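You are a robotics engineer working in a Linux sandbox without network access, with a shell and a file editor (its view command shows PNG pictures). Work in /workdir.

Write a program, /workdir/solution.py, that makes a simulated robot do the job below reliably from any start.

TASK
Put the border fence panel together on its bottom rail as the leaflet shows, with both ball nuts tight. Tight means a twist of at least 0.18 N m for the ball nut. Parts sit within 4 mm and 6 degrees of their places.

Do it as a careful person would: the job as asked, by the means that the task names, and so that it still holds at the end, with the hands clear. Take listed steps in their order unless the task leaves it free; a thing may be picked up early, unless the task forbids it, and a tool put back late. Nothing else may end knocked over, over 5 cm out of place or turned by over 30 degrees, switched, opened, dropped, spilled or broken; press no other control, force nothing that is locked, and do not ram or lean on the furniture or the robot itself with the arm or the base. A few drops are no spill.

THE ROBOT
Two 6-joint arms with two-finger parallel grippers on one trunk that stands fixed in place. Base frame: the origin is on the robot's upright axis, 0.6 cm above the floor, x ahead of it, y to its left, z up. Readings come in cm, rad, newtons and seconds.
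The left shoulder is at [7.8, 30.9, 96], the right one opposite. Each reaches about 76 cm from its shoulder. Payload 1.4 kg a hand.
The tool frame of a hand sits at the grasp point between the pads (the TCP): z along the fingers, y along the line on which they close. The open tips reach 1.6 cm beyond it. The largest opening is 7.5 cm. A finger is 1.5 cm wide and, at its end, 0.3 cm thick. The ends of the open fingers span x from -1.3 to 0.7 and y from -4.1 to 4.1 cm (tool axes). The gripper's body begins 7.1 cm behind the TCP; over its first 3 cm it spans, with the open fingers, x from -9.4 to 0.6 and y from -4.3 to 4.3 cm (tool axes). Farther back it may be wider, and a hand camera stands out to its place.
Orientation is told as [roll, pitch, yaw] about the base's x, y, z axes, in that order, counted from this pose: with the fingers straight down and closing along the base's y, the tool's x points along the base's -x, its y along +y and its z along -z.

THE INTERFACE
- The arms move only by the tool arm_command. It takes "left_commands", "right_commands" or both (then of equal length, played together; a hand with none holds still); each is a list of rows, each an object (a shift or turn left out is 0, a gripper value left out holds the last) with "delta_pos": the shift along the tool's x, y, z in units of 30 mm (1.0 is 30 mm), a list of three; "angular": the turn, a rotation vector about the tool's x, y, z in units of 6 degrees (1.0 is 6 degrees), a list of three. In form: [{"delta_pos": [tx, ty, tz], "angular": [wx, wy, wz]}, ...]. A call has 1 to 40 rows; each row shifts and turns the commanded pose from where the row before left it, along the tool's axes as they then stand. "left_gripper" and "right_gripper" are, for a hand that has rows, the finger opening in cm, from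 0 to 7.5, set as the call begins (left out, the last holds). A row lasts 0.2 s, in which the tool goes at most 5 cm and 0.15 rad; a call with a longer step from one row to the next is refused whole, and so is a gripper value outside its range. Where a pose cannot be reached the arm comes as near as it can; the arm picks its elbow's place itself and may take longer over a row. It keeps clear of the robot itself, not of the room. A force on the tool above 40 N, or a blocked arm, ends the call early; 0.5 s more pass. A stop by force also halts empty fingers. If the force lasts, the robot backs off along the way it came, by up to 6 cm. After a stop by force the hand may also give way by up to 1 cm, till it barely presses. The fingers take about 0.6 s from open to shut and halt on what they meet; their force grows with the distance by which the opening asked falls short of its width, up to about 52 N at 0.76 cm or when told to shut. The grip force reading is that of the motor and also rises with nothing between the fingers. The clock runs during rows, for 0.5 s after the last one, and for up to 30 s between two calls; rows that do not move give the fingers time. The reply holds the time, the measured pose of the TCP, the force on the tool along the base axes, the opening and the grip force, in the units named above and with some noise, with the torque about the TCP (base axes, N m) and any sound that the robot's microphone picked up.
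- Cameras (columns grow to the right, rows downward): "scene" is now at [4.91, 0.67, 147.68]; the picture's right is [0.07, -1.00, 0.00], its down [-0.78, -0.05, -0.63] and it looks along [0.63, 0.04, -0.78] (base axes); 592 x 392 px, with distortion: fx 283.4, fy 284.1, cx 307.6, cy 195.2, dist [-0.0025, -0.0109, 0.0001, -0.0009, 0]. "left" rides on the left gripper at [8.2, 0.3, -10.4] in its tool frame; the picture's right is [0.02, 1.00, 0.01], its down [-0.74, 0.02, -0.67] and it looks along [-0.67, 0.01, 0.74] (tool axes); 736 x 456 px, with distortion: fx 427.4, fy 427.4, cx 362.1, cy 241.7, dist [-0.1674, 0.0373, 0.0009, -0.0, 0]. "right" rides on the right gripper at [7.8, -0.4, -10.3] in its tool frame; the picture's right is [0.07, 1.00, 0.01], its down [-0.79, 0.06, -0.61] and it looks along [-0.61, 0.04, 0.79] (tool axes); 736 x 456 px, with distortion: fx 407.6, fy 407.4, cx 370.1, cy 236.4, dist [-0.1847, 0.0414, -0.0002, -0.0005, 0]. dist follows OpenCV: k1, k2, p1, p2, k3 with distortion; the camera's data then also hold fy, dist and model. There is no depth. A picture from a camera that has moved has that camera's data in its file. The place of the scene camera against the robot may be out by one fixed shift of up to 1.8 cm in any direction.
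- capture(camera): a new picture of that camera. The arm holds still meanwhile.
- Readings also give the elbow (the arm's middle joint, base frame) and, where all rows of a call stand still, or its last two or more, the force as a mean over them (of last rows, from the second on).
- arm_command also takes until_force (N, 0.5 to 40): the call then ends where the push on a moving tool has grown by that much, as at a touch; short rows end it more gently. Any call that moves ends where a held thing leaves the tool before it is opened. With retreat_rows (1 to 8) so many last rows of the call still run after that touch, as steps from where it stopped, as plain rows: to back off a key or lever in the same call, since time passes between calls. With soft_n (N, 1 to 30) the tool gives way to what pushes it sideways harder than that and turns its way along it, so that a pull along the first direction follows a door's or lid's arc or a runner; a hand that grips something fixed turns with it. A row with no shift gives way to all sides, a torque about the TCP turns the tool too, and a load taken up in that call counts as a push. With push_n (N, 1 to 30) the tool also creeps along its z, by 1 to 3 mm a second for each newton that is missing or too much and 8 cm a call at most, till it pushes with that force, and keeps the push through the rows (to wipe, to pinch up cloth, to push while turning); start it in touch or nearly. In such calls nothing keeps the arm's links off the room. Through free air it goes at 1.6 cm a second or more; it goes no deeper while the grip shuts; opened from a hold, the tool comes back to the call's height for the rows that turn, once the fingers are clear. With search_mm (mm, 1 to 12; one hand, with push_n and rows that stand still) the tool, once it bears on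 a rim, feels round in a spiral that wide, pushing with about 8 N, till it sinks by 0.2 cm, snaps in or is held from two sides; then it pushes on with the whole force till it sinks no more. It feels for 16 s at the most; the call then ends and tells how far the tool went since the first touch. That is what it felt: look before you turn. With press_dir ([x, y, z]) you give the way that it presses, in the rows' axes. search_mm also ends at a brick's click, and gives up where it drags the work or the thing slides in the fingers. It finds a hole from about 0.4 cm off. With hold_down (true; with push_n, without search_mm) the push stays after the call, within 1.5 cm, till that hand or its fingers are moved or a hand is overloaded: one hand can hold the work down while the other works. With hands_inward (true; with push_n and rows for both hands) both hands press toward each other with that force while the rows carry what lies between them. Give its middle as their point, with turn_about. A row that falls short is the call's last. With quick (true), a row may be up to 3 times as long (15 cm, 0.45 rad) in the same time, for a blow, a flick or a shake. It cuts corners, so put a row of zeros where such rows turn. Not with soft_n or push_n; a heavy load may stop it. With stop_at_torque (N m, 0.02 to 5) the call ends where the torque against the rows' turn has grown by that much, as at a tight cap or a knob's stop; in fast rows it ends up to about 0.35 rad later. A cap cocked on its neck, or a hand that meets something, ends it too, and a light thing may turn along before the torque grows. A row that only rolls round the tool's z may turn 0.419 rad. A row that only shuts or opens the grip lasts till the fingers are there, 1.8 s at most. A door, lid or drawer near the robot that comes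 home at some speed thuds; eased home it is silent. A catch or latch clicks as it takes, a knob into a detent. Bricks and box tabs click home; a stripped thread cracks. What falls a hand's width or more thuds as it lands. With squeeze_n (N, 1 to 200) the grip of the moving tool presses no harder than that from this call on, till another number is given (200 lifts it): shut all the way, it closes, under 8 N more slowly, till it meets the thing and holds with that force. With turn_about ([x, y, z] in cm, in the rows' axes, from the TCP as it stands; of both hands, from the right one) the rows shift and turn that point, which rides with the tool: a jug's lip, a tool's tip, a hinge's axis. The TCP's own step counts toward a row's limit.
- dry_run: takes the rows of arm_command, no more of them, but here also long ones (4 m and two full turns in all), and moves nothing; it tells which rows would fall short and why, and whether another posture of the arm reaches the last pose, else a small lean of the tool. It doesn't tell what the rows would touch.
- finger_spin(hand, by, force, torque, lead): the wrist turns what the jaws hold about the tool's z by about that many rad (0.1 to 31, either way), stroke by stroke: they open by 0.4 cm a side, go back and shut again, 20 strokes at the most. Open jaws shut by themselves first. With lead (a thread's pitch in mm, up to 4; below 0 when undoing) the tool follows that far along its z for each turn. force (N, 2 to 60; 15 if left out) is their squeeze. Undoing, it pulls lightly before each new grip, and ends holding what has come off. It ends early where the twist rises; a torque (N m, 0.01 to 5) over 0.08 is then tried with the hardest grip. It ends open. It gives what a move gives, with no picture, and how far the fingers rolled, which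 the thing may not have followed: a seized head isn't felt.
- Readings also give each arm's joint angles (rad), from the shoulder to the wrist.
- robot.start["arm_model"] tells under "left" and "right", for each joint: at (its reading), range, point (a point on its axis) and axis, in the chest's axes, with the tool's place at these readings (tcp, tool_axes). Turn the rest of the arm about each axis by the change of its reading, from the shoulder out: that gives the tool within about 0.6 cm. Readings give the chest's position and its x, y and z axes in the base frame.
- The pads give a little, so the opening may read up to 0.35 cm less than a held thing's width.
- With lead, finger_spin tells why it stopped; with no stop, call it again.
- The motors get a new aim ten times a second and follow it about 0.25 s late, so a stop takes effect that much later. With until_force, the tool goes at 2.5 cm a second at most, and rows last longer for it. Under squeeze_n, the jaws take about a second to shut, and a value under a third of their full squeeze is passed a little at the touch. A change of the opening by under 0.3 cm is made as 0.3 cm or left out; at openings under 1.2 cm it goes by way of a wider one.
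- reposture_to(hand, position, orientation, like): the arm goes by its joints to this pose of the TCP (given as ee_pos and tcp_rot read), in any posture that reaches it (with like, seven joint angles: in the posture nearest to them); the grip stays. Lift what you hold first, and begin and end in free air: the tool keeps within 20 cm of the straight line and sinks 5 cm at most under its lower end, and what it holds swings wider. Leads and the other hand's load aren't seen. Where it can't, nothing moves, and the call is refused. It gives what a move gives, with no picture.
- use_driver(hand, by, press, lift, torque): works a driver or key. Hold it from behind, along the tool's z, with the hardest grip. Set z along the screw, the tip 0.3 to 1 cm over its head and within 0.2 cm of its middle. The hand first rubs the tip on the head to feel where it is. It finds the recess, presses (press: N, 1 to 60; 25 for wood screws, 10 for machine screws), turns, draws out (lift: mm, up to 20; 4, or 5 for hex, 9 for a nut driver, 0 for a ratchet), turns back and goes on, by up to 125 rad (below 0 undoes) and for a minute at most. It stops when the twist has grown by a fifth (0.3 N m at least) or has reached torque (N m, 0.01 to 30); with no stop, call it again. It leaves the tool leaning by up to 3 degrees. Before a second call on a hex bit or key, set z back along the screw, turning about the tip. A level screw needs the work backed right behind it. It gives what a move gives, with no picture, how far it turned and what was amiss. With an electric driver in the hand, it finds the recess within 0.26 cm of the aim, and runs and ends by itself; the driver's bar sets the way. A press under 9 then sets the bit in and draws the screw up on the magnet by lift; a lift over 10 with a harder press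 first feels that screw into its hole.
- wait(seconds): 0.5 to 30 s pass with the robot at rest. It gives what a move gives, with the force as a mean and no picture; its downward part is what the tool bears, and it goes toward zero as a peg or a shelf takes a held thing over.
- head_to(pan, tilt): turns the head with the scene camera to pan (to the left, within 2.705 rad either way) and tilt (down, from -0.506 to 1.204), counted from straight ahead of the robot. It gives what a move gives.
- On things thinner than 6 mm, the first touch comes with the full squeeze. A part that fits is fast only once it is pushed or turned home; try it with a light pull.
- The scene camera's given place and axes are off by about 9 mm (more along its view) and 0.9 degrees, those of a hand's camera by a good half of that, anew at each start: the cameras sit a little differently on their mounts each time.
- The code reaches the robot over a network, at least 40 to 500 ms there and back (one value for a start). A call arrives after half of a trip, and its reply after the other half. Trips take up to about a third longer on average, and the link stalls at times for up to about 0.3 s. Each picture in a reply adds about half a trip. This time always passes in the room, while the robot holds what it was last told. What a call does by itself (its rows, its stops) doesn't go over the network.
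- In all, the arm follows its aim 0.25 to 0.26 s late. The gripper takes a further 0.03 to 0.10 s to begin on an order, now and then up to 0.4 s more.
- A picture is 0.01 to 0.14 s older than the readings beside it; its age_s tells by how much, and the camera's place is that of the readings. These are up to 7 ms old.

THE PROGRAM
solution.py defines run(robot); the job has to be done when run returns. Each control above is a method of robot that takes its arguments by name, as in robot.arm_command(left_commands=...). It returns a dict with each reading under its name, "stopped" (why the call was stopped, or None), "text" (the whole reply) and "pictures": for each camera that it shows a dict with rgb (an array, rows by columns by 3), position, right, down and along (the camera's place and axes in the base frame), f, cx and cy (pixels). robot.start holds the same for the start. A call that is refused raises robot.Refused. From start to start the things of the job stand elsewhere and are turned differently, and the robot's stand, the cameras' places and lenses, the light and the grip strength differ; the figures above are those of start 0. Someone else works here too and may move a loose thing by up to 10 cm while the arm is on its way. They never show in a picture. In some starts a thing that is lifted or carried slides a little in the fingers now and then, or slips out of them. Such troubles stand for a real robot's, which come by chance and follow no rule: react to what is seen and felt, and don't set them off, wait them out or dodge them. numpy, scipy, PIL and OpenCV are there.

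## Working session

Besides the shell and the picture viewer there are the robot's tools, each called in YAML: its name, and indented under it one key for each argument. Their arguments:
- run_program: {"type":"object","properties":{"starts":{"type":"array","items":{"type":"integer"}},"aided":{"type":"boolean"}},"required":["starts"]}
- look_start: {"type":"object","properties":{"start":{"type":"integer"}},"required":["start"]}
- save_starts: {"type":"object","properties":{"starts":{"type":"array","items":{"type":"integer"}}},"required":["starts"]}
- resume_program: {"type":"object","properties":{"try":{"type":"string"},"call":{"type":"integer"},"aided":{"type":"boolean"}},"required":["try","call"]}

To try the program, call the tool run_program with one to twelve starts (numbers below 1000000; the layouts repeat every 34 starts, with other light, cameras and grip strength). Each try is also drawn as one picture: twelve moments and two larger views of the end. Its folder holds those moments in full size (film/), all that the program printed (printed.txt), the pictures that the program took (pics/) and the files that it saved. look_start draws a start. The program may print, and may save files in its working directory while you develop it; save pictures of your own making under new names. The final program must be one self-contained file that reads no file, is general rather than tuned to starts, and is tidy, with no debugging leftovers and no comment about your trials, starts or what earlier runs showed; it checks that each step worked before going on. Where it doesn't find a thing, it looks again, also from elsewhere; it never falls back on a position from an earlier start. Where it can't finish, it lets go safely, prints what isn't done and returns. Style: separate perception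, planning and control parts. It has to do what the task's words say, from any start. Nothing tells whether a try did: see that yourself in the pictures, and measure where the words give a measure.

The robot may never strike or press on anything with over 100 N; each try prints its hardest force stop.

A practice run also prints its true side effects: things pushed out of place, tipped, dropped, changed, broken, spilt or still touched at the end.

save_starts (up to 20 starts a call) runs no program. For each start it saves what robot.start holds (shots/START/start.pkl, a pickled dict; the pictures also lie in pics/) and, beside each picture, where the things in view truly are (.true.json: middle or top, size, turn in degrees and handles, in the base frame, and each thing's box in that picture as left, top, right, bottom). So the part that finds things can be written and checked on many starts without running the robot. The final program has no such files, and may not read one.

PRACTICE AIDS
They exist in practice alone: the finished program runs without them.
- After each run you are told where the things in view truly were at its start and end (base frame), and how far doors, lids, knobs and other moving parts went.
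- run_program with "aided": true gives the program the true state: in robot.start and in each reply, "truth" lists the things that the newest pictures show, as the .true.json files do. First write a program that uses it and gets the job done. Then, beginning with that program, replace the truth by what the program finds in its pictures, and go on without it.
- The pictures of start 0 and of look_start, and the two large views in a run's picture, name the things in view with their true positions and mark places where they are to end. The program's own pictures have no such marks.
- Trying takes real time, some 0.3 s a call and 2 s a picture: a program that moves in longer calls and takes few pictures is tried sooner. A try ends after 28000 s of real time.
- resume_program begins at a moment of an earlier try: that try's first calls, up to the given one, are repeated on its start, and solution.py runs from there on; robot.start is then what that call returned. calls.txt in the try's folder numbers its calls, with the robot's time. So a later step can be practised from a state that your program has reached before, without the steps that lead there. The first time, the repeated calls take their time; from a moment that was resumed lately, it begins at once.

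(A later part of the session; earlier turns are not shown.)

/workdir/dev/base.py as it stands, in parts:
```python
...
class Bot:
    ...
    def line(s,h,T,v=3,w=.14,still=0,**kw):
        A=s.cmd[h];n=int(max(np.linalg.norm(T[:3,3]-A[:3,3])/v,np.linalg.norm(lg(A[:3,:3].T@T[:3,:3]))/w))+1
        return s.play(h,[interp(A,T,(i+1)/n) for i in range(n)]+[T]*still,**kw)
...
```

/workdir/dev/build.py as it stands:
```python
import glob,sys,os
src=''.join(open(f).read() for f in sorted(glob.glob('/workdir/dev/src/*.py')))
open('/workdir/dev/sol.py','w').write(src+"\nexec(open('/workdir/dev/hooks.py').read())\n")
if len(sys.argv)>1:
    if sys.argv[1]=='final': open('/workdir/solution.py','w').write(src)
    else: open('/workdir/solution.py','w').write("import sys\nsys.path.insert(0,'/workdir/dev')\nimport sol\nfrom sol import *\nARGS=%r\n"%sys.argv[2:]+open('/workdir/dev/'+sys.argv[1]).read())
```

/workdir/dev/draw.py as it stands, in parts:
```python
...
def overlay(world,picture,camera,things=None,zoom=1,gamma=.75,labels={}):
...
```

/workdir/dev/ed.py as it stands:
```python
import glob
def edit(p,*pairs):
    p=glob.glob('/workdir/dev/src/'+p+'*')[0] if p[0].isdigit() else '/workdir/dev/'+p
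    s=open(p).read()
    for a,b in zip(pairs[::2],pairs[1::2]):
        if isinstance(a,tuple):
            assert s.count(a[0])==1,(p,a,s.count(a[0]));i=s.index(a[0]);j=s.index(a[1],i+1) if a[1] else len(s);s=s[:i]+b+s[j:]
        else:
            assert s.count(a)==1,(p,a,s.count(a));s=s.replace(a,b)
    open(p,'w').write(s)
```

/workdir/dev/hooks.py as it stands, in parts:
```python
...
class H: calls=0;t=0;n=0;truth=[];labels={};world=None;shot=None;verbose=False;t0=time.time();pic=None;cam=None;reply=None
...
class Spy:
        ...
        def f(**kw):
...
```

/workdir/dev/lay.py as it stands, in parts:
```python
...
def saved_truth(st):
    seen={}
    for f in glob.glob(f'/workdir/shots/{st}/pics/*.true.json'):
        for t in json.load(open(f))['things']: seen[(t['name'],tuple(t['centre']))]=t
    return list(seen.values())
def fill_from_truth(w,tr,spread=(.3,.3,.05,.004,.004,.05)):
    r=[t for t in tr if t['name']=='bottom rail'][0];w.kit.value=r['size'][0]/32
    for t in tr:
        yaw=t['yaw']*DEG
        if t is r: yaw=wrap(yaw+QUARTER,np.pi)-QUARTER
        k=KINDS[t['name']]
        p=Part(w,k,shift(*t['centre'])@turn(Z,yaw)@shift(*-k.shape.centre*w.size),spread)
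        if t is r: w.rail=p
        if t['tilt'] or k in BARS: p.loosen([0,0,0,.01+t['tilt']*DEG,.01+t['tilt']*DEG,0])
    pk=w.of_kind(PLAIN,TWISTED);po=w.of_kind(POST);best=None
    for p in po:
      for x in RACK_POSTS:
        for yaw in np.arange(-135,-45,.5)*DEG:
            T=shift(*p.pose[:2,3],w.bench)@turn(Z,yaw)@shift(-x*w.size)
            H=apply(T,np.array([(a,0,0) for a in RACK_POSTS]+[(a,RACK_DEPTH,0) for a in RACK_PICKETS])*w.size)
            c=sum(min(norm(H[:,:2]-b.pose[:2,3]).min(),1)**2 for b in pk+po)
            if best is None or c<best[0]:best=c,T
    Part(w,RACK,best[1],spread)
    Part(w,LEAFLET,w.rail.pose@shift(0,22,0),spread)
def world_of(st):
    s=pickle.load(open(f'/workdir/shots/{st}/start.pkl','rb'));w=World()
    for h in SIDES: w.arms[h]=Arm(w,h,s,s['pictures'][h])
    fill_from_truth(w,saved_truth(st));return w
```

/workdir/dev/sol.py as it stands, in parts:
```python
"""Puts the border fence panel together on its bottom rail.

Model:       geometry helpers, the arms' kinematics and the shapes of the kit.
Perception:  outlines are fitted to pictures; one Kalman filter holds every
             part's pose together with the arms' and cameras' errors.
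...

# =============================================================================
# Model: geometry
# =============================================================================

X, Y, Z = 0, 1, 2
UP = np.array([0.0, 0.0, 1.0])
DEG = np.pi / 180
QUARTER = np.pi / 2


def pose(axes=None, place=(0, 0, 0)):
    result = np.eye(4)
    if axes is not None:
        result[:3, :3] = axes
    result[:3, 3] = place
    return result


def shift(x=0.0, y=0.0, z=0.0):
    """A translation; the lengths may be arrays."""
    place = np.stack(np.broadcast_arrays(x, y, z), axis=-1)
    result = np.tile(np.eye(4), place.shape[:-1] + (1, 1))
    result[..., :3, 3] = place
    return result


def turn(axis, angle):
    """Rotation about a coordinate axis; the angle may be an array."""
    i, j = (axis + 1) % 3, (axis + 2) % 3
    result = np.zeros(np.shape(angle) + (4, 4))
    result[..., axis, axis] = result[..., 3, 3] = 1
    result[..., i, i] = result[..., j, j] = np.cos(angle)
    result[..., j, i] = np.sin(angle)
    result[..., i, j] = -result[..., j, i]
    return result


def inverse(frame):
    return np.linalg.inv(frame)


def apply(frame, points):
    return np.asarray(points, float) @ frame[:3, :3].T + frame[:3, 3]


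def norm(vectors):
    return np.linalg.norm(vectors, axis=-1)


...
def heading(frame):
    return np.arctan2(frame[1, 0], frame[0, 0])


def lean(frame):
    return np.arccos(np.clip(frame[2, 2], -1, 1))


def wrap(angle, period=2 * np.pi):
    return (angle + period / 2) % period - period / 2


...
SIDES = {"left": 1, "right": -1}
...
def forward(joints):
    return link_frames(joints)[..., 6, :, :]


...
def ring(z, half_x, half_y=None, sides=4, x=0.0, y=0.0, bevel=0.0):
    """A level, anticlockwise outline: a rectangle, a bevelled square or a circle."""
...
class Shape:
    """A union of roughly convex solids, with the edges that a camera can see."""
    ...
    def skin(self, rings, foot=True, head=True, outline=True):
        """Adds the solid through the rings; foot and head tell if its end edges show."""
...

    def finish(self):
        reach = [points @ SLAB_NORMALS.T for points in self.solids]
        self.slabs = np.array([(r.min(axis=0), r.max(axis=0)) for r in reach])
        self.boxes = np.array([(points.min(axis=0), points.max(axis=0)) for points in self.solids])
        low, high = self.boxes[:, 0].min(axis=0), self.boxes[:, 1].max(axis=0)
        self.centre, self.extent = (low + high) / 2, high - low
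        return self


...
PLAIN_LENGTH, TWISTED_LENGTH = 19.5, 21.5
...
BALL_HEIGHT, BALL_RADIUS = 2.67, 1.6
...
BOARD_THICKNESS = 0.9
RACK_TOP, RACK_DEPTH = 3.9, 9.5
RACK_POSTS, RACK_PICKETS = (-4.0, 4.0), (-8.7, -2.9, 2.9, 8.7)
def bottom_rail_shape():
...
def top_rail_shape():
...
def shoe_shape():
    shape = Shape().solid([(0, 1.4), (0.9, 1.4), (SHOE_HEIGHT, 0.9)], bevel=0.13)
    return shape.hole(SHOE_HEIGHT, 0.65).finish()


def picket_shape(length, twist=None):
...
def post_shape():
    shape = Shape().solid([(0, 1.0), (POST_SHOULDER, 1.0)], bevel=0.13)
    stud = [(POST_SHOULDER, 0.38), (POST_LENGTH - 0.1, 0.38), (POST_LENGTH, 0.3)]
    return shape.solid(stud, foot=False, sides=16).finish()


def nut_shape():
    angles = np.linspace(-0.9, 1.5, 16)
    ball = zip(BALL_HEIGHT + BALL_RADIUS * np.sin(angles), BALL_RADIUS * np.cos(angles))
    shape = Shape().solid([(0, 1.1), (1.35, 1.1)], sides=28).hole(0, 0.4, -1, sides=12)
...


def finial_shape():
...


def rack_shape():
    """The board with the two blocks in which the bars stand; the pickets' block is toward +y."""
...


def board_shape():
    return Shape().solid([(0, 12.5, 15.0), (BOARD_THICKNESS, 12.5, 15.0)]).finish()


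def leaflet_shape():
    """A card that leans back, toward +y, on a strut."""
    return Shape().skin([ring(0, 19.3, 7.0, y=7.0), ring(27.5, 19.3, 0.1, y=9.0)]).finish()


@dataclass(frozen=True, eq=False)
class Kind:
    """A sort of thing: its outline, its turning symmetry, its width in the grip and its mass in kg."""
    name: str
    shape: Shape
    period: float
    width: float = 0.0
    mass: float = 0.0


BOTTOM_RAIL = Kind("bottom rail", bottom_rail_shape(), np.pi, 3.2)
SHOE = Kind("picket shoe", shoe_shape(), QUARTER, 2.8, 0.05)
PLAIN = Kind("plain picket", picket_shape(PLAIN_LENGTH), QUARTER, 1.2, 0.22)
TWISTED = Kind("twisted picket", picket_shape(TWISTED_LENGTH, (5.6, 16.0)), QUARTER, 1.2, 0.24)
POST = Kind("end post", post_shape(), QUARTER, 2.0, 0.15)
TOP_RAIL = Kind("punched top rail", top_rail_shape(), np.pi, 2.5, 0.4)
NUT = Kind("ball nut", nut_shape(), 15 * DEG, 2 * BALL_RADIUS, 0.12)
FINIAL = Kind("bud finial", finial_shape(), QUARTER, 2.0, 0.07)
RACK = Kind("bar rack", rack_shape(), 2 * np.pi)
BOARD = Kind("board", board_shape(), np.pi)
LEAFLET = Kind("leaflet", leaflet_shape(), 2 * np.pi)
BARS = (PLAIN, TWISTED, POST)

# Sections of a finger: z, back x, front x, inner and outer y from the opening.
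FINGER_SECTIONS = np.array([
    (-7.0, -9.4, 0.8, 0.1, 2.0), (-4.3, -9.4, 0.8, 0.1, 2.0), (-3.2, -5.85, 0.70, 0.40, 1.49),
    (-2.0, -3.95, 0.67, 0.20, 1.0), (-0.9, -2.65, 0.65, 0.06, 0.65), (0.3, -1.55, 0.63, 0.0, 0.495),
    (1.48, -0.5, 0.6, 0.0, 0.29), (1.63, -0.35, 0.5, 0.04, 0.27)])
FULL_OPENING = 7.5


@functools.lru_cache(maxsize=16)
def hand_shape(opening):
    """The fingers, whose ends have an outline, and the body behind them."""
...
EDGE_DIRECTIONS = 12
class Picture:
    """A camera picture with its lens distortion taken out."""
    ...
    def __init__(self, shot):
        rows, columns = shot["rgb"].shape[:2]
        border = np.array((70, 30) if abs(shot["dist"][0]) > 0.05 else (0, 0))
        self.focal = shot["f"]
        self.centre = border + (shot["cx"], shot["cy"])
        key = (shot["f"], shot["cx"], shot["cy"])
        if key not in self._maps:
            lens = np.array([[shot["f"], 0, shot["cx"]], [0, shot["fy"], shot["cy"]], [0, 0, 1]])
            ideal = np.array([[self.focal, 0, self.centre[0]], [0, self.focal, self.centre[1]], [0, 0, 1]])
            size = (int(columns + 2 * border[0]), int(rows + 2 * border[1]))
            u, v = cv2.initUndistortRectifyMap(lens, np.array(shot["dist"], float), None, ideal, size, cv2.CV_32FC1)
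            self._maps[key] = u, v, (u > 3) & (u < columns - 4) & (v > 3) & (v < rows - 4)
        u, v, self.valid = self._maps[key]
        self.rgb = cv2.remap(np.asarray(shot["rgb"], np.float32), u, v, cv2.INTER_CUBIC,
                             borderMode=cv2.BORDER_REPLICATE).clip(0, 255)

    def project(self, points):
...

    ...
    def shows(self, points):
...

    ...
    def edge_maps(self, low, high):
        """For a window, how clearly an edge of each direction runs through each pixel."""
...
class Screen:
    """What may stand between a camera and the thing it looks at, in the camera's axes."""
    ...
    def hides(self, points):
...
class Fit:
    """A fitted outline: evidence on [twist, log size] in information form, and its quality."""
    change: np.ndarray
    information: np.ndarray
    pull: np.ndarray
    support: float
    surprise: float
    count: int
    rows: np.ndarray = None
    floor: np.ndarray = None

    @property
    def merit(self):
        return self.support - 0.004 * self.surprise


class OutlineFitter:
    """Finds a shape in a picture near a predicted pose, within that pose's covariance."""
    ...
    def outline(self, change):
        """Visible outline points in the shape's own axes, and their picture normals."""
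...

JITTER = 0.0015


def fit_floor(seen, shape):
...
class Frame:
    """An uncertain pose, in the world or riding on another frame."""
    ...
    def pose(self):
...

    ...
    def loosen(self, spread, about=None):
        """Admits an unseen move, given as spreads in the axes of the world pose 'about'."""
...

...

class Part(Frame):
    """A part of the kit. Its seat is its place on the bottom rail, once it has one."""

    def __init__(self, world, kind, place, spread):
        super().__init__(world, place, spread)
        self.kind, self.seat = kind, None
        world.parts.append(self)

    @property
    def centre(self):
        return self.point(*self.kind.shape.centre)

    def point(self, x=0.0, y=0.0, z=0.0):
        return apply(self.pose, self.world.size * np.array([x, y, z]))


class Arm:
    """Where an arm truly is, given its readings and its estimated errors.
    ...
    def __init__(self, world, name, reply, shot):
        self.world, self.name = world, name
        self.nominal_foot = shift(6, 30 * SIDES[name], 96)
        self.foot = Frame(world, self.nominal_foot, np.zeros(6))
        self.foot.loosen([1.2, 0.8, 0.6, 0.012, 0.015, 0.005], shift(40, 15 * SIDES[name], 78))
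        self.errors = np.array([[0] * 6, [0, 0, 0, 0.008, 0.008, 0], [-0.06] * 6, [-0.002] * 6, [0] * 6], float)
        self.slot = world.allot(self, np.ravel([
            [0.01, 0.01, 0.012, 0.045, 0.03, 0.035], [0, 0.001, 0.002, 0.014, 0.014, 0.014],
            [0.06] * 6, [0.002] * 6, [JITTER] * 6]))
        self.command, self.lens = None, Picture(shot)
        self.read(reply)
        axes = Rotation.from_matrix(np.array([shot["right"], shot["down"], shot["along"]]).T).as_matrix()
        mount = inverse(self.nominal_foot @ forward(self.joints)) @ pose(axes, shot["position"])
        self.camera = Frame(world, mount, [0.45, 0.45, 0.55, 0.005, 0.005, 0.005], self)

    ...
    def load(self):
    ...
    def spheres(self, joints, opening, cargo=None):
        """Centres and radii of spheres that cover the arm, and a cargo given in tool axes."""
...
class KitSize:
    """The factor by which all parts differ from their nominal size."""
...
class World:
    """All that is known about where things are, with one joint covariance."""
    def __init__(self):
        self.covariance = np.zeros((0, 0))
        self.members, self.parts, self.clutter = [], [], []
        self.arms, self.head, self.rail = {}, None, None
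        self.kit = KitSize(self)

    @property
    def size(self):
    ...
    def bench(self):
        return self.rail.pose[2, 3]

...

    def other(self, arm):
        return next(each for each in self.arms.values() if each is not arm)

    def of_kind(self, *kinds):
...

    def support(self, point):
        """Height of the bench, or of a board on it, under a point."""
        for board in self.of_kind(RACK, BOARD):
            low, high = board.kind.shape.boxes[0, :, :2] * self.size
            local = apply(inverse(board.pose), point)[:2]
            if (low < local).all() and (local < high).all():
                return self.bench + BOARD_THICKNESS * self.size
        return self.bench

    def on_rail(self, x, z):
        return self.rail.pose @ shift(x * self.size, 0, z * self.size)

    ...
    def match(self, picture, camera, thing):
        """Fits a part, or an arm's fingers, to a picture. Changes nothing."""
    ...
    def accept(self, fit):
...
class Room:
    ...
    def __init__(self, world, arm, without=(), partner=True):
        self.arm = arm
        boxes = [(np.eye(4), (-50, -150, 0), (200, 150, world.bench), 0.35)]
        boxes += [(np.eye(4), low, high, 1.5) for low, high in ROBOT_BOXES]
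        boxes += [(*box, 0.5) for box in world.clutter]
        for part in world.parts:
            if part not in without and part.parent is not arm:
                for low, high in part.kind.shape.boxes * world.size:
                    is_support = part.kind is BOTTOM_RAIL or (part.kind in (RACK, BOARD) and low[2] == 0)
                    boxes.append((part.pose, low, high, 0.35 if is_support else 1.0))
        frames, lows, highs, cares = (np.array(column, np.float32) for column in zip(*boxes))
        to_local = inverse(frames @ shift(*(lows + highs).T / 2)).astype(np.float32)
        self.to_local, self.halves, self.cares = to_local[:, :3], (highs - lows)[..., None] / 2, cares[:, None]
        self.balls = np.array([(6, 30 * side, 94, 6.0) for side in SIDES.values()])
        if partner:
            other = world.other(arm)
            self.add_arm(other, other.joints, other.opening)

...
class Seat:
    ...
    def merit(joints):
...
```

View /workdir/tmp/a.png

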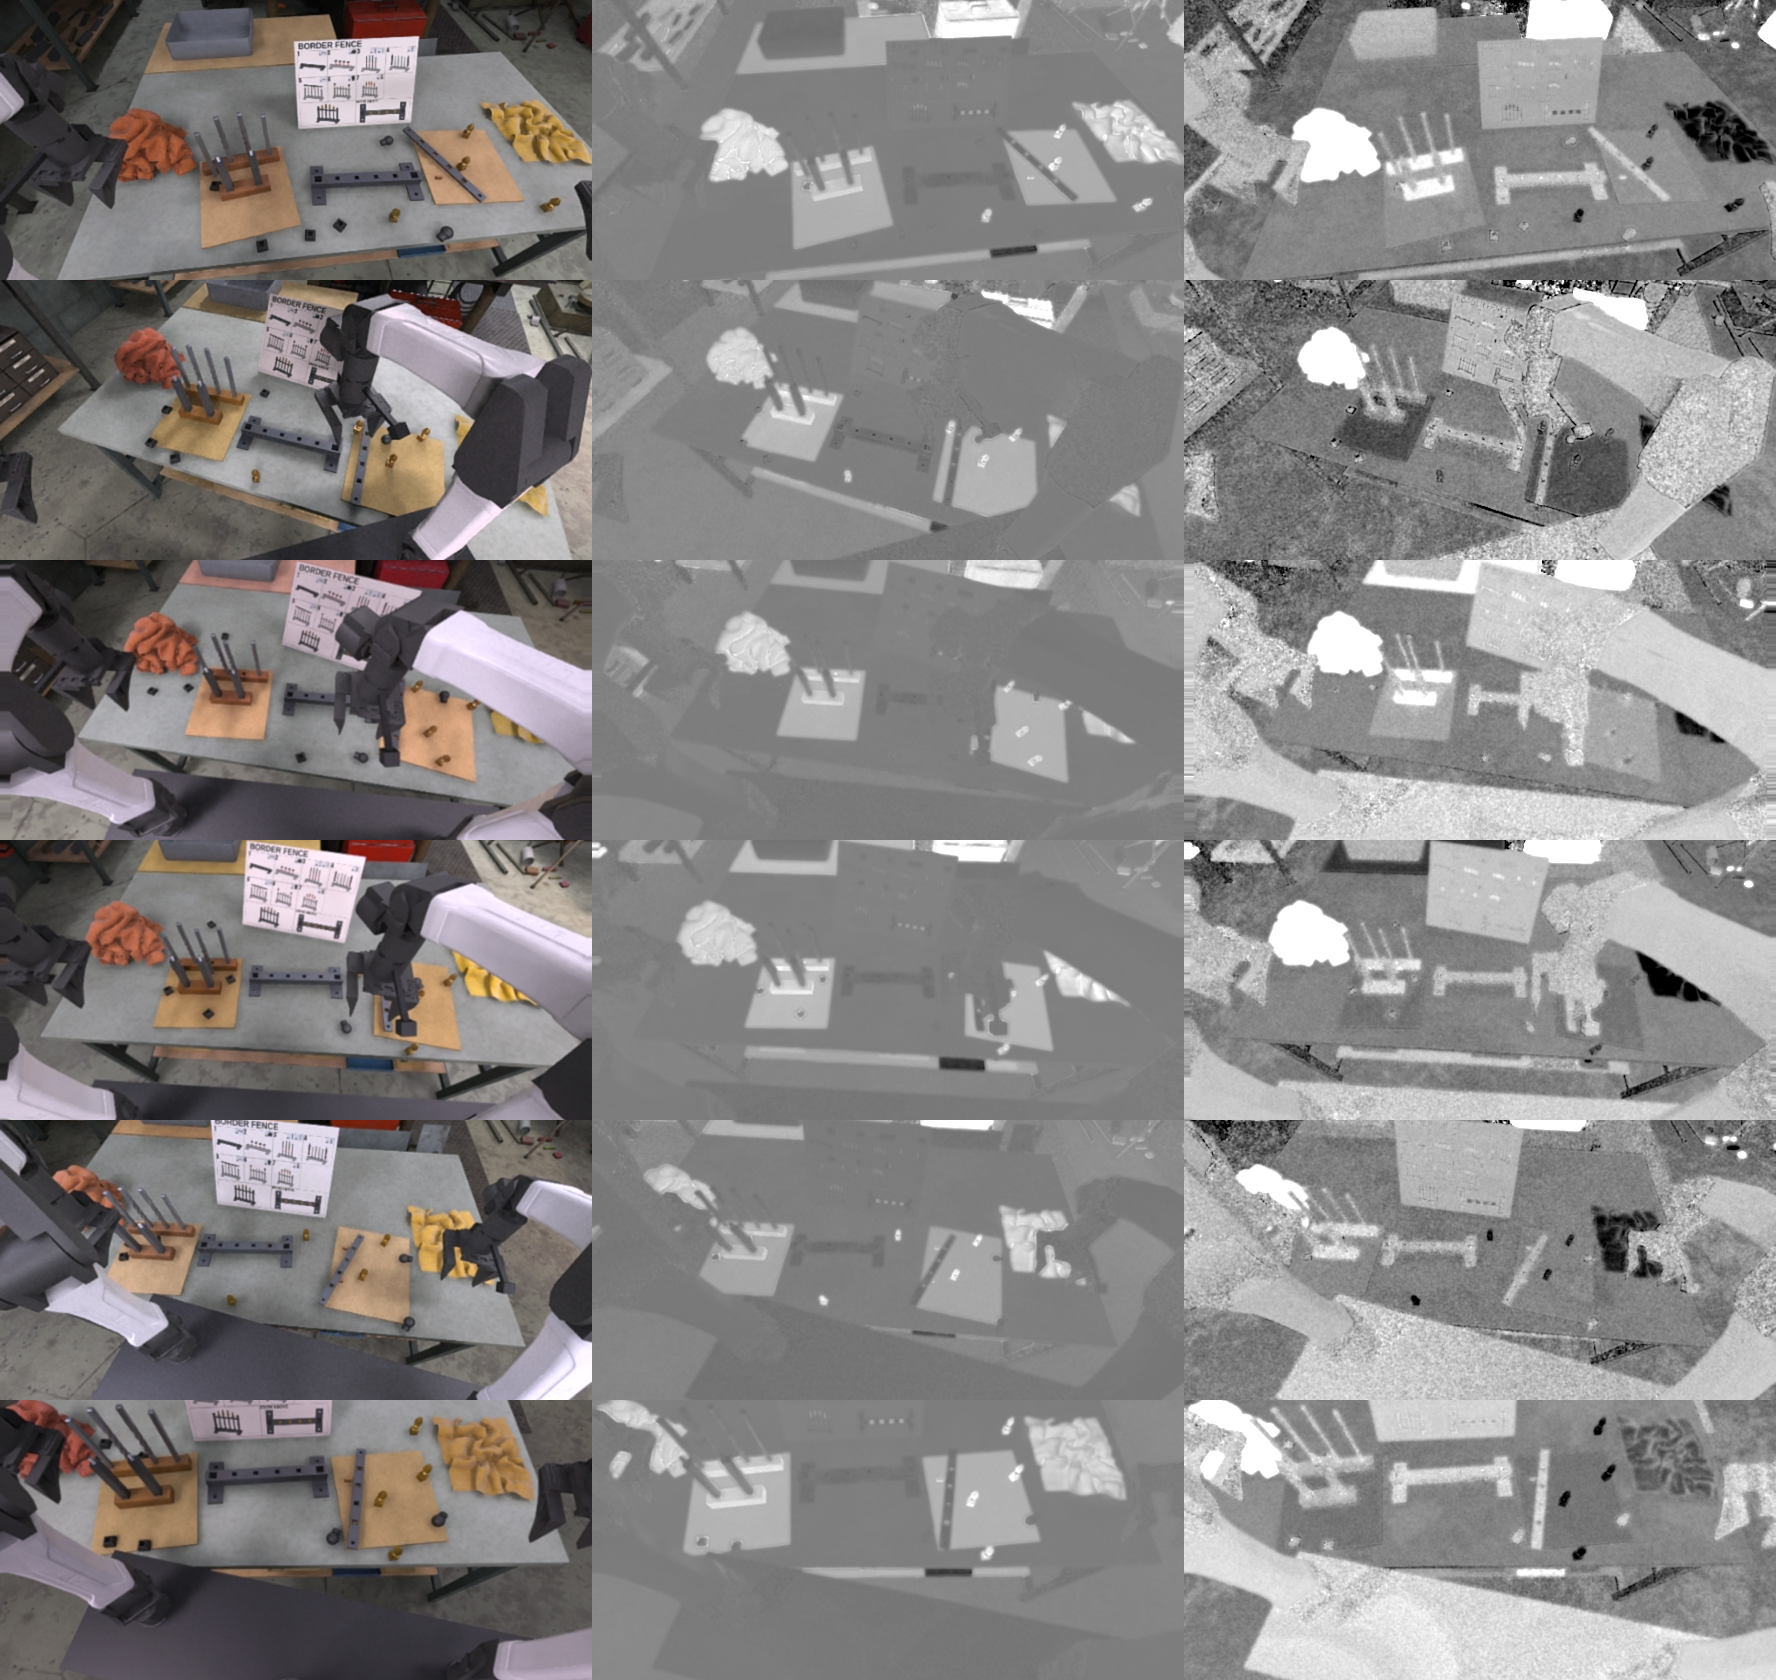

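```bash
cd /workdir/dev; cp -r src src_v1; cp sol.py sol_v1.py; python3 - <<'E'
from ed import edit
edit('10',("def board_shape","# Sections of a finger"),'''def board_shape():
    """The board with the two chocks for the top rail, which are toward -x."""
    shape = Shape().solid([(0, 12.85, 13.6), (BOARD_THICKNESS, 12.85, 13.6)])
    for y in (-6.0, 6.0):
        shape.solid([(BOARD_THICKNESS, 1.4, 0.6), (2.0, 1.4, 0.6)], outline=False, x=-8.5, y=y)
    return shape.finish()


def leaflet_shape():
    """A card that leans back, toward +y, and the room that its strut takes."""
    card = [ring(0, 19.3, 0.05), ring(25.0, 19.3, 0.05, y=8.0)]
    return Shape().skin(card).solid([(0, 18.0, 3.0), (2, 18.0, 3.0)], outline=False, y=11.0).finish()


@dataclass(frozen=True, eq=False)
class Kind:
    """A sort of thing: how it looks, its turning symmetry, how many the kit has, its width in
    the grip, its mass in kg, and the leans in which it can lie besides standing upright."""
    name: str
    shape: Shape
    material: str
    period: float
    count: int = 1
    width: float = 0.0
    mass: float = 0.0
    leans: tuple = ()

    def resting(self, leaning, size):
        """The pose in which it rests with this lean, with its middle over the origin."""
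        turned = turn(Y, leaning)
        lowest = min(apply(turned, solid)[:, 2].min() for solid in self.shape.solids)
        return shift(*-size * np.r_[apply(turned, self.shape.centre)[:2], lowest]) @ turned


BOTTOM_RAIL = Kind("bottom rail", bottom_rail_shape(), "steel", np.pi)
SHOE = Kind("picket shoe", shoe_shape(), "iron", QUARTER, 4, 2.8, 0.05, (np.pi, QUARTER))
PLAIN = Kind("plain picket", picket_shape(PLAIN_LENGTH), "steel", QUARTER, 2, 1.2, 0.22, (QUARTER,))
TWISTED = Kind("twisted picket", picket_shape(TWISTED_LENGTH, (5.6, 16)), "steel", QUARTER, 2, 1.2, 0.24, (QUARTER,))
POST = Kind("end post", post_shape(), "steel", QUARTER, 2, 2.0, 0.15, (QUARTER,))
TOP_RAIL = Kind("punched top rail", top_rail_shape(), "steel", np.pi, 1, 2.5, 0.4)
NUT = Kind("ball nut", nut_shape(), "iron", 15 * DEG, 2, 2 * BALL_RADIUS, 0.12, (79 * DEG,))
FINIAL = Kind("bud finial", finial_shape(), "brass", QUARTER, 4, 2.0, 0.07, (88.5 * DEG,))
RACK = Kind("bar rack", rack_shape(), "wood", 2 * np.pi)
BOARD = Kind("board", board_shape(), "wood", 2 * np.pi)
LEAFLET = Kind("leaflet", leaflet_shape(), "paper", 2 * np.pi)
BARS = (POST, PLAIN, TWISTED)
FIXTURES = (BOTTOM_RAIL, LEAFLET, RACK, BOARD)
LOOSE_KINDS = (*BARS, TOP_RAIL, SHOE, NUT, FINIAL)

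''',"RACK_TOP, RACK_DEPTH = 3.9, 9.5","RACK_FLOOR, RACK_TOP, RACK_DEPTH = 1.2, 3.9, 9.5",
'''        self.centre, self.extent = (low + high) / 2, high - low
''','''        self.centre, self.extent = (low + high) / 2, high - low
        self.core = self._spread_inside(14)
''',
'''    def finish(self):''','''    def _spread_inside(self, count):
        """Points well inside the solids that lie far from each other."""
        random, pool = np.random.default_rng(0), []
        for solid in self.solids:
            ends = solid[random.integers(len(solid), size=(2, 200))]
            points, middle = ends[0] + random.uniform(size=(200, 1)) * (ends[1] - ends[0]), solid.mean(axis=0)
            pool.append(middle + (points - middle) * np.maximum(0.6, 1 - 3 / np.ptp(solid, axis=0)))
        pool = np.concatenate(pool)
        chosen = [pool[norm(pool - self.centre).argmin()]]
        while len(chosen) < count:
            chosen.append(pool[cdist(pool, chosen).min(axis=1).argmax()])
        return np.array(chosen)

    def finish(self):''')
edit('30',("class Part(Frame)","    @property\n    def centre"),'''class Part(Frame):
    """A thing on the bench. It has a seat once it is fitted, and is checked once seen from close by."""

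    def __init__(self, world, kind, place, parent):
        super().__init__(world, inverse(parent.pose) @ place, np.zeros(6), parent)
        self.kind, self.seat, self.checked = kind, None, False
        world.parts.append(self)

''',
'''        self.kit = KitSize(self)
''','''        self.kit = KitSize(self)
        self.table = Frame(self, shift(z=USUAL_BENCH_HEIGHT), [0, 0, 1.5, 0.002, 0.002, 0])
''',"return self.rail.pose[2, 3]","return self.table.pose[2, 3]",
"JITTER = 0.0015\n","JITTER = 0.0015\nUSUAL_BENCH_HEIGHT = 73.5\n",
'''    def other(self, arm):''','''    def forget(self, part):
        self.parts.remove(part)
        self.members.remove(part)
        self.covariance = np.delete(np.delete(self.covariance, part.slot, 0), part.slot, 1)
        for member in self.members:
            if member.slot.start > part.slot.start:
                member.slot = slice(member.slot.start - 6, member.slot.stop - 6)

    def other(self, arm):''',
("    def support(","    def on_rail"),'''    def missing(self, kind):
        return kind.count - len(self.of_kind(kind))

    def inside_boards(self, points):
        """How far the points lie inside the edge of a board; negative off the boards."""
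        depth = np.full(np.shape(points)[:-1], -99.0)
        for board in self.of_kind(RACK, BOARD):
            local = np.abs(apply(inverse(board.pose), points)[..., :2])
            depth = np.maximum(depth, (board.kind.shape.boxes[0, 1, :2] * self.size - local).min(axis=-1))
        return depth

    def support(self, points):
        """Height of the bench, or of a board on it, under the points."""
        return self.bench + BOARD_THICKNESS * self.size * (self.inside_boards(points) > 0)

''',
("        axes = Rotation.from_matrix(np.array([shot","        self.camera = Frame"),'''        mount = inverse(self.nominal_foot @ forward(self.joints)) @ self.lens.told_pose
''')
edit('20',"        self.centre = border",'''        axes = Rotation.from_matrix(np.array([shot["right"], shot["down"], shot["along"]]).T).as_matrix()
        self.told_pose = pose(axes, shot["position"])
        self.centre = border''')
open('src/40_finder.py','w').write('''

# =============================================================================
# Perception: finding things whose places are not known
# =============================================================================

CLOSE_VIEW = 42.0


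def bench_grid(world, step, low=(14, -85), high=(95, 85)):
    """Points on the bench and its boards, as far as an arm can reach and a little more."""
    xs, ys = np.meshgrid(*(np.arange(first, last, step) for first, last in zip(low, high)))
    points = np.c_[xs.ravel(), ys.ravel(), np.zeros(xs.size)]
    points = points[np.hypot(points[:, 0] - 6, np.abs(points[:, 1]) - 30) < 90]
    points[:, 2] = world.support(points)
    return points


@dataclass
class Guess:
    """Where a thing may be, with spreads in world axes about its middle, and what it stands in or on."""
    kind: Kind
    place: np.ndarray
    spread: tuple
    holder: Frame
    merit: float = 0.0


class Finder:
    """Searches one picture: first by colour, then by edges, and last by fitting the outline."""

    def __init__(self, world, picture, camera):
        self.world, self.picture, self.camera = world, picture, camera
        self.is_close = camera is not world.head
        self.pixel = 1.15 * (camera.pose[2, 3] - world.bench + 4) / picture.focal
        self.edges = picture.edge_maps((0, 0), picture.valid.shape[::-1])
        self.masks = self._material_masks()

    def pixels(self, points):
        return self.picture.project(apply(inverse(self.camera.pose), points))

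    def cells(self, points):
        """Row and column of the points; those outside the picture fall on its rim."""
        pixels, (rows, columns) = self.pixels(points) + 0.5, self.picture.valid.shape
        return pixels[..., 1].clip(0, rows - 1).astype(int), pixels[..., 0].clip(0, columns - 1).astype(int)

    def window(self, width):
        return np.ones((int(width / self.pixel) | 1,) * 2, np.uint8)

    def uncovered(self, boards=False):
        """Which pixels show neither the robot nor a known thing."""
        world, eye, mask = self.world, self.camera.pose, self.picture.valid.astype(np.uint8)
        solids = [apply(part.pose, solid * world.size) for part in world.parts
                  for solid in part.kind.shape.solids[int(part.kind in (RACK, BOARD) and not boards):]]
        for arm in world.arms.values():
            solids += [apply(arm.pose, solid) for solid in hand_shape(arm.opening).solids]
            if arm is not self.camera.parent:
                solids += [centre + ring(0, radius + 0.5, sides=12) @ eye[:3, :3].T
                           for centre, radius in zip(*arm.spheres(arm.joints, arm.opening))]
        for solid in solids:
            if ((solid - eye[:3, 3]) @ eye[:3, 2]).min() > 1:
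                cv2.fillConvexPoly(mask, cv2.convexHull(np.round(self.pixels(solid)).astype(np.int32)), 0)
        return cv2.erode(mask, np.ones((3, 3), np.uint8)) > 0

    def _material_masks(self):
        """Which pixels may show which material, judged against the colour of the bench."""
        rgb = cv2.GaussianBlur(self.picture.rgb, (0, 0), 0.7)
        spots = bench_grid(self.world, 1.0, (28, -60), (80, 60))
        cells = self.cells(spots[self.world.inside_boards(spots) < 0])
        samples = rgb[cells][self.uncovered()[cells]]
        red, green, blue = samples.T
        samples = samples[(green > 55) & (2 * green > red + blue) & (red < 1.35 * blue)]
        shade = rgb / (np.median(samples, axis=0) if len(samples) > 20 else np.median(rgb)) + 0.03
        red, green, blue = np.moveaxis(shade, 2, 0)
        light, warmth = shade.mean(axis=2), (red - blue) / (red + blue)
        purple = cv2.GaussianBlur((red + blue - 2 * green) / (3 * light), (0, 0), 0.7)
        darkness = light / cv2.morphologyEx(light, cv2.MORPH_CLOSE, self.window(9))
        glow = warmth - cv2.morphologyEx(warmth, cv2.MORPH_OPEN, self.window(5))
        iron = ((darkness < 0.75) & (warmth < 0.12)) | ((darkness < 0.5) & (warmth < 0.3))
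        return {"iron": iron, "steel": iron | ((purple > 0.012) & (warmth < 0.15) & (light < 1.3)),
                "brass": (warmth > 0.3) & (glow > 0.07) & (purple < 0.05), "wood": warmth > 0.14,
                "paper": (light / darkness > 1.15) & (np.abs(warmth) < 0.15),
                "bench": (np.abs(warmth) < 0.07) & (darkness > 0.8) & (light > 0.55)}

    def colour_shares(self, spots, offsets, mask, least):
        """Which spots have enough of these offsets on the mask: 1 is right, -1 wrong and 0 covered."""
        index, right, wrong = np.arange(len(spots)), np.zeros(len(spots)), np.zeros(len(spots))
        for some in np.split(offsets, (1, 4)):
            values = mask[self.cells(spots[index, None] + some)]
            right[index] += (values > 0).sum(axis=1)
            wrong[index] += (values < 0).sum(axis=1)
            index = index[wrong[index] <= 2 + right[index]]
        shares = right / (right + wrong + 1)
        return np.where((right > 0.35 * len(offsets)) & (shares > least), shares, 0)

    def edge_merits(self, kind, turned, spots, edges):
        """How well the outline of a thing with these axes meets the picture's edges at each spot."""
        size, merits = self.world.size, np.zeros(len(spots))
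        tiles = np.floor(spots[:, :2] / (60 * self.pixel)) @ (1, 1000)
        for tile in np.unique(tiles):
            some = spots[tiles == tile]
            seen = inverse(self.camera.pose) @ shift(*some.mean(axis=0)) @ turned
            points, normals = OutlineFitter(self.picture, kind.shape, seen, size, np.eye(7), Screen()).outline(np.zeros(7))
            if len(points) > 15:
                few = slice(None, None, len(points) // 60 + 1)
                ways = np.round(np.arctan2(normals[few, 1], normals[few, 0]) / np.pi * EDGE_DIRECTIONS).astype(int)
                cells = self.cells(some[:, None] + apply(turned, points[few] * size))
                merits[tiles == tile] = edges[(ways % EDGE_DIRECTIONS, *cells)].mean(axis=1)
        return merits

    def spots_for(self, kind, step):
        spots, eye = bench_grid(self.world, step), self.camera.pose[:3, 3]
        if kind in LOOSE_KINDS:
            spots = spots[(np.abs(apply(inverse(self.world.rail.pose), spots)[:, :2] - (0, 3)) < (70, 38)).all(axis=1)]
        if kind in FIXTURES:
            spots[:, 2] = self.world.bench
        return spots[norm(spots - eye) < CLOSE_VIEW + kind.shape.extent.max() / 2] if self.is_close else spots

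    def guesses(self, kind, leaning, most):
        """The likeliest places for a thing of this kind that rests with this lean."""
        world, rest = self.world, kind.resting(leaning, self.world.size)
        length = np.abs(rest[:2, :3] * kind.shape.extent).max()
        step = max(0.3, length / 45)
        turn_step = min(2 * step / length, 0.3 if self.is_close else 0.4)
        if kind.period > np.pi:
            yaws = heading(world.rail.pose) + np.arange(-0.6, 0.6, turn_step)
        else:
            yaws = np.arange(0, kind.period if np.sin(leaning) < 0.1 else 2 * np.pi, turn_step) - np.pi
        mask = np.where(self.masks[kind.material], 1, -1).astype(np.int8) * self.uncovered(kind is BOARD)
        edges = np.array([cv2.dilate(each, self.window(1.3 * step)) for each in self.edges])
        spots = self.spots_for(kind, step) + 0.6 * UP * (kind is TOP_RAIL)
        near_material = cv2.dilate((mask > 0).astype(np.uint8), self.window(1 + length / 10))
        spots = spots[near_material[self.cells(spots + apply(rest, kind.shape.centre * world.size))] > 0]
        found = [np.zeros((0, 5))]
        for yaw in yaws:
            turned = turn(Z, yaw) @ rest
            shares = self.colour_shares(spots, apply(turned, kind.shape.core * world.size), mask, 0.6)
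            good = np.flatnonzero(shares)
            merits = self.edge_merits(kind, turned, spots[good], edges) + 0.3 * shares[good]
            found.append(np.c_[spots[good], np.full(len(good), yaw), merits])
        found, chosen = np.concatenate(found), []
        while len(found) and len(chosen) < most and found[:, 4].max() > 0.45:
            best = found[found[:, 4].argmax()]
            chosen.append(best)
            is_crowded = sum(norm(each[:2] - best[:2]) < 2 for each in chosen) > self.is_close
            is_alike = is_crowded | (np.abs(wrap(found[:, 3] - best[3], np.ptp(yaws) + turn_step)) < 1.5 * turn_step)
            found = found[~((norm(found[:, :2] - best[:2]) < 2) & is_alike)]
        return [Guess(kind, shift(*each[:3]) @ turn(Z, each[3]) @ rest,
                      self.spread_at(kind, each[:3], step, turn_step), world.table) for each in chosen]

    def spread_at(self, kind, spot, step, turn_step):
        """Small things may lean on a board's edge, and the top rail on whatever is under it."""
        height, tilt = 0.03, 0.003
        if kind is TOP_RAIL:
            height, tilt = 0.6, 0.05
        elif kind is LEAFLET:
            tilt = 0.03
        elif kind in (SHOE, NUT, FINIAL):
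            height, tilt = (0.35, 0.17) if abs(self.world.inside_boards(spot)) < 2 else (0.04, 0.015)
        return step, step, height, tilt, tilt, 0.6 * turn_step

    def rack_guesses(self, kind):
        holes = [(x, 0) for x in RACK_POSTS] if kind is POST else [(x, RACK_DEPTH) for x in RACK_PICKETS]
        return [Guess(kind, rack.pose @ shift(*self.world.size * np.r_[hole, RACK_FLOOR]),
                      (0.15, 0.15, 0.05, 0.006, 0.006, 0.01), rack) for rack in self.world.of_kind(RACK) for hole in holes]

    def share_in_view(self, part):
        seen = apply(inverse(self.camera.pose) @ part.pose, part.kind.shape.core * self.world.size)
        screen = self.world.screen(self.camera.pose, self.camera.parent, [part])
        return np.mean(self.picture.shows(seen) & ~screen.hides(seen))

    def try_out(self, guess, least=np.inf):
        """Fits a guess and notes its merit. With enough of it, the thing joins the world."""
        world, others = self.world, self.world.of_kind(*LOOSE_KINDS)
        part = Part(world, guess.kind, guess.place, guess.holder)
        part.loosen(guess.spread, shift(*part.centre))
        is_free = all(norm((part.centre - other.centre)[:2]) > 1.7 for other in others)
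        share = self.share_in_view(part) if is_free else 0
        fit = world.match(self.picture, self.camera, part) if share > 0.3 else None
        guess.merit = fit.merit - 0.25 * (1 - share) if fit else 0
        if guess.merit < least:
            return world.forget(part)
        if guess.holder is world.table:
            part.loosen((8, 8, 0, 0, 0, 0.3), shift(*part.centre))
        world.accept(fit)
        part.checked = self.is_close or part.kind is TOP_RAIL
        return part

    def find(self, kinds, guesses, least):
        """Adopts the best of the guesses, as long as the kit lacks things of these kinds."""
        for guess in guesses:
            self.try_out(guess)
        for guess in sorted(guesses, key=lambda each: -each.merit):
            lacking = sum(kind.count for kind in kinds) - sum(
                part.checked or not self.is_close for part in self.world.of_kind(*kinds))
            if guess.merit > least and lacking > 0:
                self.try_out(guess, least)

    def find_fixtures(self):
        for kind in FIXTURES:
            if self.world.missing(kind) and (self.world.rail or kind is BOTTOM_RAIL):
                self.find([kind], self.guesses(kind, 0, 3), 0.2 if kind is LEAFLET else 0.35)
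            self.world.rail = next(iter(self.world.of_kind(BOTTOM_RAIL)), None)

    def find_clutter(self):
        """Notes the cloths, which are all that is large, warm in colour and not a board."""
        cloth = (self.masks["wood"] & self.uncovered(boards=True)).astype(np.uint8)
        cloth = cv2.morphologyEx(cv2.morphologyEx(cloth, cv2.MORPH_CLOSE, self.window(1.5)), cv2.MORPH_OPEN, self.window(5))
        spots = bench_grid(self.world, 2.5)
        spots = spots[(cloth[self.cells(spots + 2 * UP)] > 0) & (np.abs(spots[:, 1]) > 15)]
        self.world.clutter = []
        for x in np.unique(spots[:, 0]):
            ys = np.sort(spots[spots[:, 0] == x, 1])
            for run in np.split(ys, np.flatnonzero(np.diff(ys) > 3) + 1):
                self.world.clutter.append((np.r_[x - 1.2, run[0] - 0.5, 0], np.r_[x + 1.2, run[-1] + 0.5, 6]))
        self.masks["brass"] &= cloth == 0

    def find_parts(self):
        """Finds what the kit lacks. Seen from close by, the unchecked parts are found anew."""
        world = self.world
        for part in world.of_kind(*LOOSE_KINDS) if self.is_close else []:
            if not part.checked and norm(part.centre - self.camera.pose[:3, 3]) < CLOSE_VIEW - 2:
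                if self.share_in_view(part) > 0.75:
                    world.forget(part)

        def lacks(kinds):
            return sum(world.missing(kind) for kind in kinds) > 0

        for kinds in ([POST], [PLAIN, TWISTED]):
            if lacks(kinds):
                self.find(kinds, [guess for kind in kinds for guess in self.rack_guesses(kind)], 0.5)
            if lacks(kinds):
                self.find(kinds, [guess for kind in kinds for guess in self.guesses(kind, 0, 4)], 0.55)
        for kinds, least in (([TOP_RAIL], 0.45), ([FINIAL], 0.5), ([SHOE, NUT], 0.5)):
            if lacks(kinds):
                self.find(kinds, [guess for kind in kinds for leaning in (0, *kind.leans)
                                  for guess in self.guesses(kind, leaning, 2 + 2 * kind.count)], least)
''')
edit('lay.py',("        p=Part(w,k,","        if t is r: w.rail"),'''        p=Part(w,k,shift(*t['centre'])@turn(Z,yaw)@shift(*-k.shape.centre*w.size),w.table);p.loosen(spread)
''',"    Part(w,RACK,best[1],spread)","    Part(w,RACK,best[1],w.table)","shift(0,22,0),spread)","shift(0,22,0),w.table)",
"w.kit.value=r['size'][0]/32","w.kit.value=r['size'][0]/32;w.table.local=shift(z=r['foot_top_z'][0])")
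edit('50',"boxes += [(*box, 0.5) for box in world.clutter]","boxes += [(world.table.pose, *box, 0.5) for box in world.clutter]")
E
cat > g1.py <<'E'
import sys
from sol import *
def scene_world(st):
    s=pickle.load(open(f'/workdir/shots/{st}/start.pkl','rb'));w=World()
    for h in SIDES: w.arms[h]=Arm(w,h,s,s['pictures'][h])
    pic=Picture(s['pictures']['scene']);w.head=Frame(w,pic.told_pose,[1.1,1.1,1.3,.01,.01,.01])
    t=time.time();f=Finder(w,pic,w.head);f.find_fixtures();t1=time.time()
    if w.rail and not os.environ.get('FIX'): f.find_clutter();f.find_parts()
    return w,pic,f,(t1-t,time.time()-t1)
if __name__=='__main__':
  ims=[]
  for st in map(int,sys.argv[1:]):
    H.labels={};w,pic,f,ts=scene_world(st);tr=saved_truth(st);r=[t for t in tr if t['name']=='bottom rail'][0]
    out=[]
    if w.rail:
        off=np.array(r['centre'])-w.rail.centre;used=set()
        for t in tr:
            p=min(w.of_kind(BOTTOM_RAIL,*LOOSE_KINDS),key=lambda p:norm(p.centre+off-t['centre']));dd=norm(p.centre+off-t['centre'])
            if dd>2.5: out.append('MISS %s %s'%(t['name'],t['centre'][:2]))
            else:
                used.add(p)
                if p.kind.name!=t['name']: out.append('%s as %s'%(t['name'],p.kind.name))
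                elif abs(lean(p.pose)/DEG-t['tilt'])>25: out.append('%s lean %.0f'%(t['name'],lean(p.pose)/DEG))
        out+=['+%s%s %s'%(p.kind.name[:8],'' if p.kind in FIXTURES else p.centre[:2].round(),H.labels[p][1]) for p in w.parts if p not in used]
    print(st,'%.0f+%.0fs k %.3f/%.3f'%(*ts,w.size,r['size'][0]/32),'; '.join(out),flush=True)
    im=overlay(w,pic,w.head,things=w.parts,zoom=2,labels=H.labels)
    for lo,hi in w.clutter: cv2.line(im,*[tuple((2*f.pixels(np.array([lo[0]+1.2,y,w.bench]))).astype(int)) for y in(lo[1],hi[1])],(255,0,255))
    im=im[60:660,100:1100].copy();cv2.putText(im,str(st),(5,25),0,.8,(0,255,255),2);ims.append(im)
  if len(ims)%2: ims.append(ims[0]*0)
  cv2.imwrite('/workdir/tmp/a.png',np.vstack([np.hstack(ims[i:i+2]) for i in range(0,len(ims),2)]))
E
python3 build.py; OMP_NUM_THREADS=1 python3 g1.py 0 11 17 19
```

```text
0 2+4s k 1.014/0.988 picket shoe lean 180; MISS plain picket [50.2, 31.3]; MISS bud finial [70.7, -47.1]; picket shoe lean 180; picket shoe lean 180; twisted picket as plain picket; MISS bud finial [57.5, -42.0]; picket shoe lean 180; MISS plain picket [57.5, 16.1]; MISS end post [44.7, 25.1]; MISS end post [47.1, 17.6]; +leaflet 0.78/1; +bar rack 0.85/7; +board 0.93/3; +end post[ 28. -45.] 0.81/1; +end post[ 31. -51.] 0.75/3; +plain pi[57. 29.] 0.92/3; +twisted [55. 21.] 0.71/0; +ball nut[ 68. -21.] 0.84/0; +picket s[73. 21.] 0.84/0
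11 2+4s k 0.999/0.938 picket shoe lean 180; MISS plain picket [54.1, 36.8]; MISS bud finial [54.5, -49.3]; picket shoe lean 180; MISS twisted picket [56.9, 32.8]; picket shoe lean 90; MISS twisted picket [54.7, 27.2]; MISS bud finial [47.9, -38.1]; picket shoe lean 180; MISS bud finial [56.7, -20.9]; MISS punched top rail [50.6, -28.2]; +leaflet 0.70/18; +bar rack 0.75/8; +board 0.77/4; +plain pi[59. 28.] 0.95/24; +twisted [58. 33.] 0.84/0; +plain pi[57. 38.] 0.72/14; +punched [80.  2.] 0.88/1; +bud fini[55. 34.] 0.63/0; +bud fini[55. 24.] 0.53/0; +ball nut[ 38. -18.] 0.85/0; +picket s[ 28. -59.] 0.79/2
17 2+4s k 0.983/0.950 MISS picket shoe [26.9, 76.1]; MISS plain picket [37.9, 67.5]; picket shoe lean 180; MISS twisted picket [39.1, 62.1]; MISS picket shoe [35.8, 59.7]; MISS twisted picket [40.2, 56.7]; MISS bud finial [40.8, -8.7]; picket shoe lean 90; MISS plain picket [41.4, 51.3]; MISS end post [30.0, 61.3]; MISS end post [31.6, 53.8]; +leaflet 0.71/4; +bar rack 0.71/2; +board 0.83/5; +end post[45. 58.] 0.90/1; +end post[ 22. -24.] 0.86/2; +plain pi[44. 62.] 0.98/3; +plain pi[42. 69.] 0.85/0; +twisted [36. 65.] 0.87/3; +twisted [ 24. -29.] 0.72/2; +bud fini[ 59. -13.] 0.89/2; +ball nut[ 53. -20.] 0.94/0; +ball nut[ 32. -22.] 0.91/0; +ball nut[35. 67.] 0.75/7; +picket s[ 72. -20.] 0.78/0
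19 3+5s k 1.037/1.056 picket shoe lean 180; MISS plain picket [41.2, 60.8]; MISS picket shoe [47.6, 55.3]; MISS twisted picket [43.2, 55.0]; picket shoe lean 180; MISS twisted picket [45.2, 49.2]; MISS bud finial [46.8, -13.5]; picket shoe lean 177; MISS end post [33.3, 52.8]; MISS end post [36.1, 44.8]; +leaflet 0.89/5; +bar rack 0.75/4; +board 0.77/7; +end post[52. 53.] 0.83/4; +end post[50. 60.] 0.78/2; +plain pi[50. 44.] 0.91/3; +twisted [37. 55.] 0.80/3; +twisted [38. 45.] 0.81/1; +bud fini[45. 49.] 0.74/1; +ball nut[34. -4.] 0.94/0; +ball nut[ 43. -30.] 0.93/1; +picket s[38. 58.] 0.76/1
```

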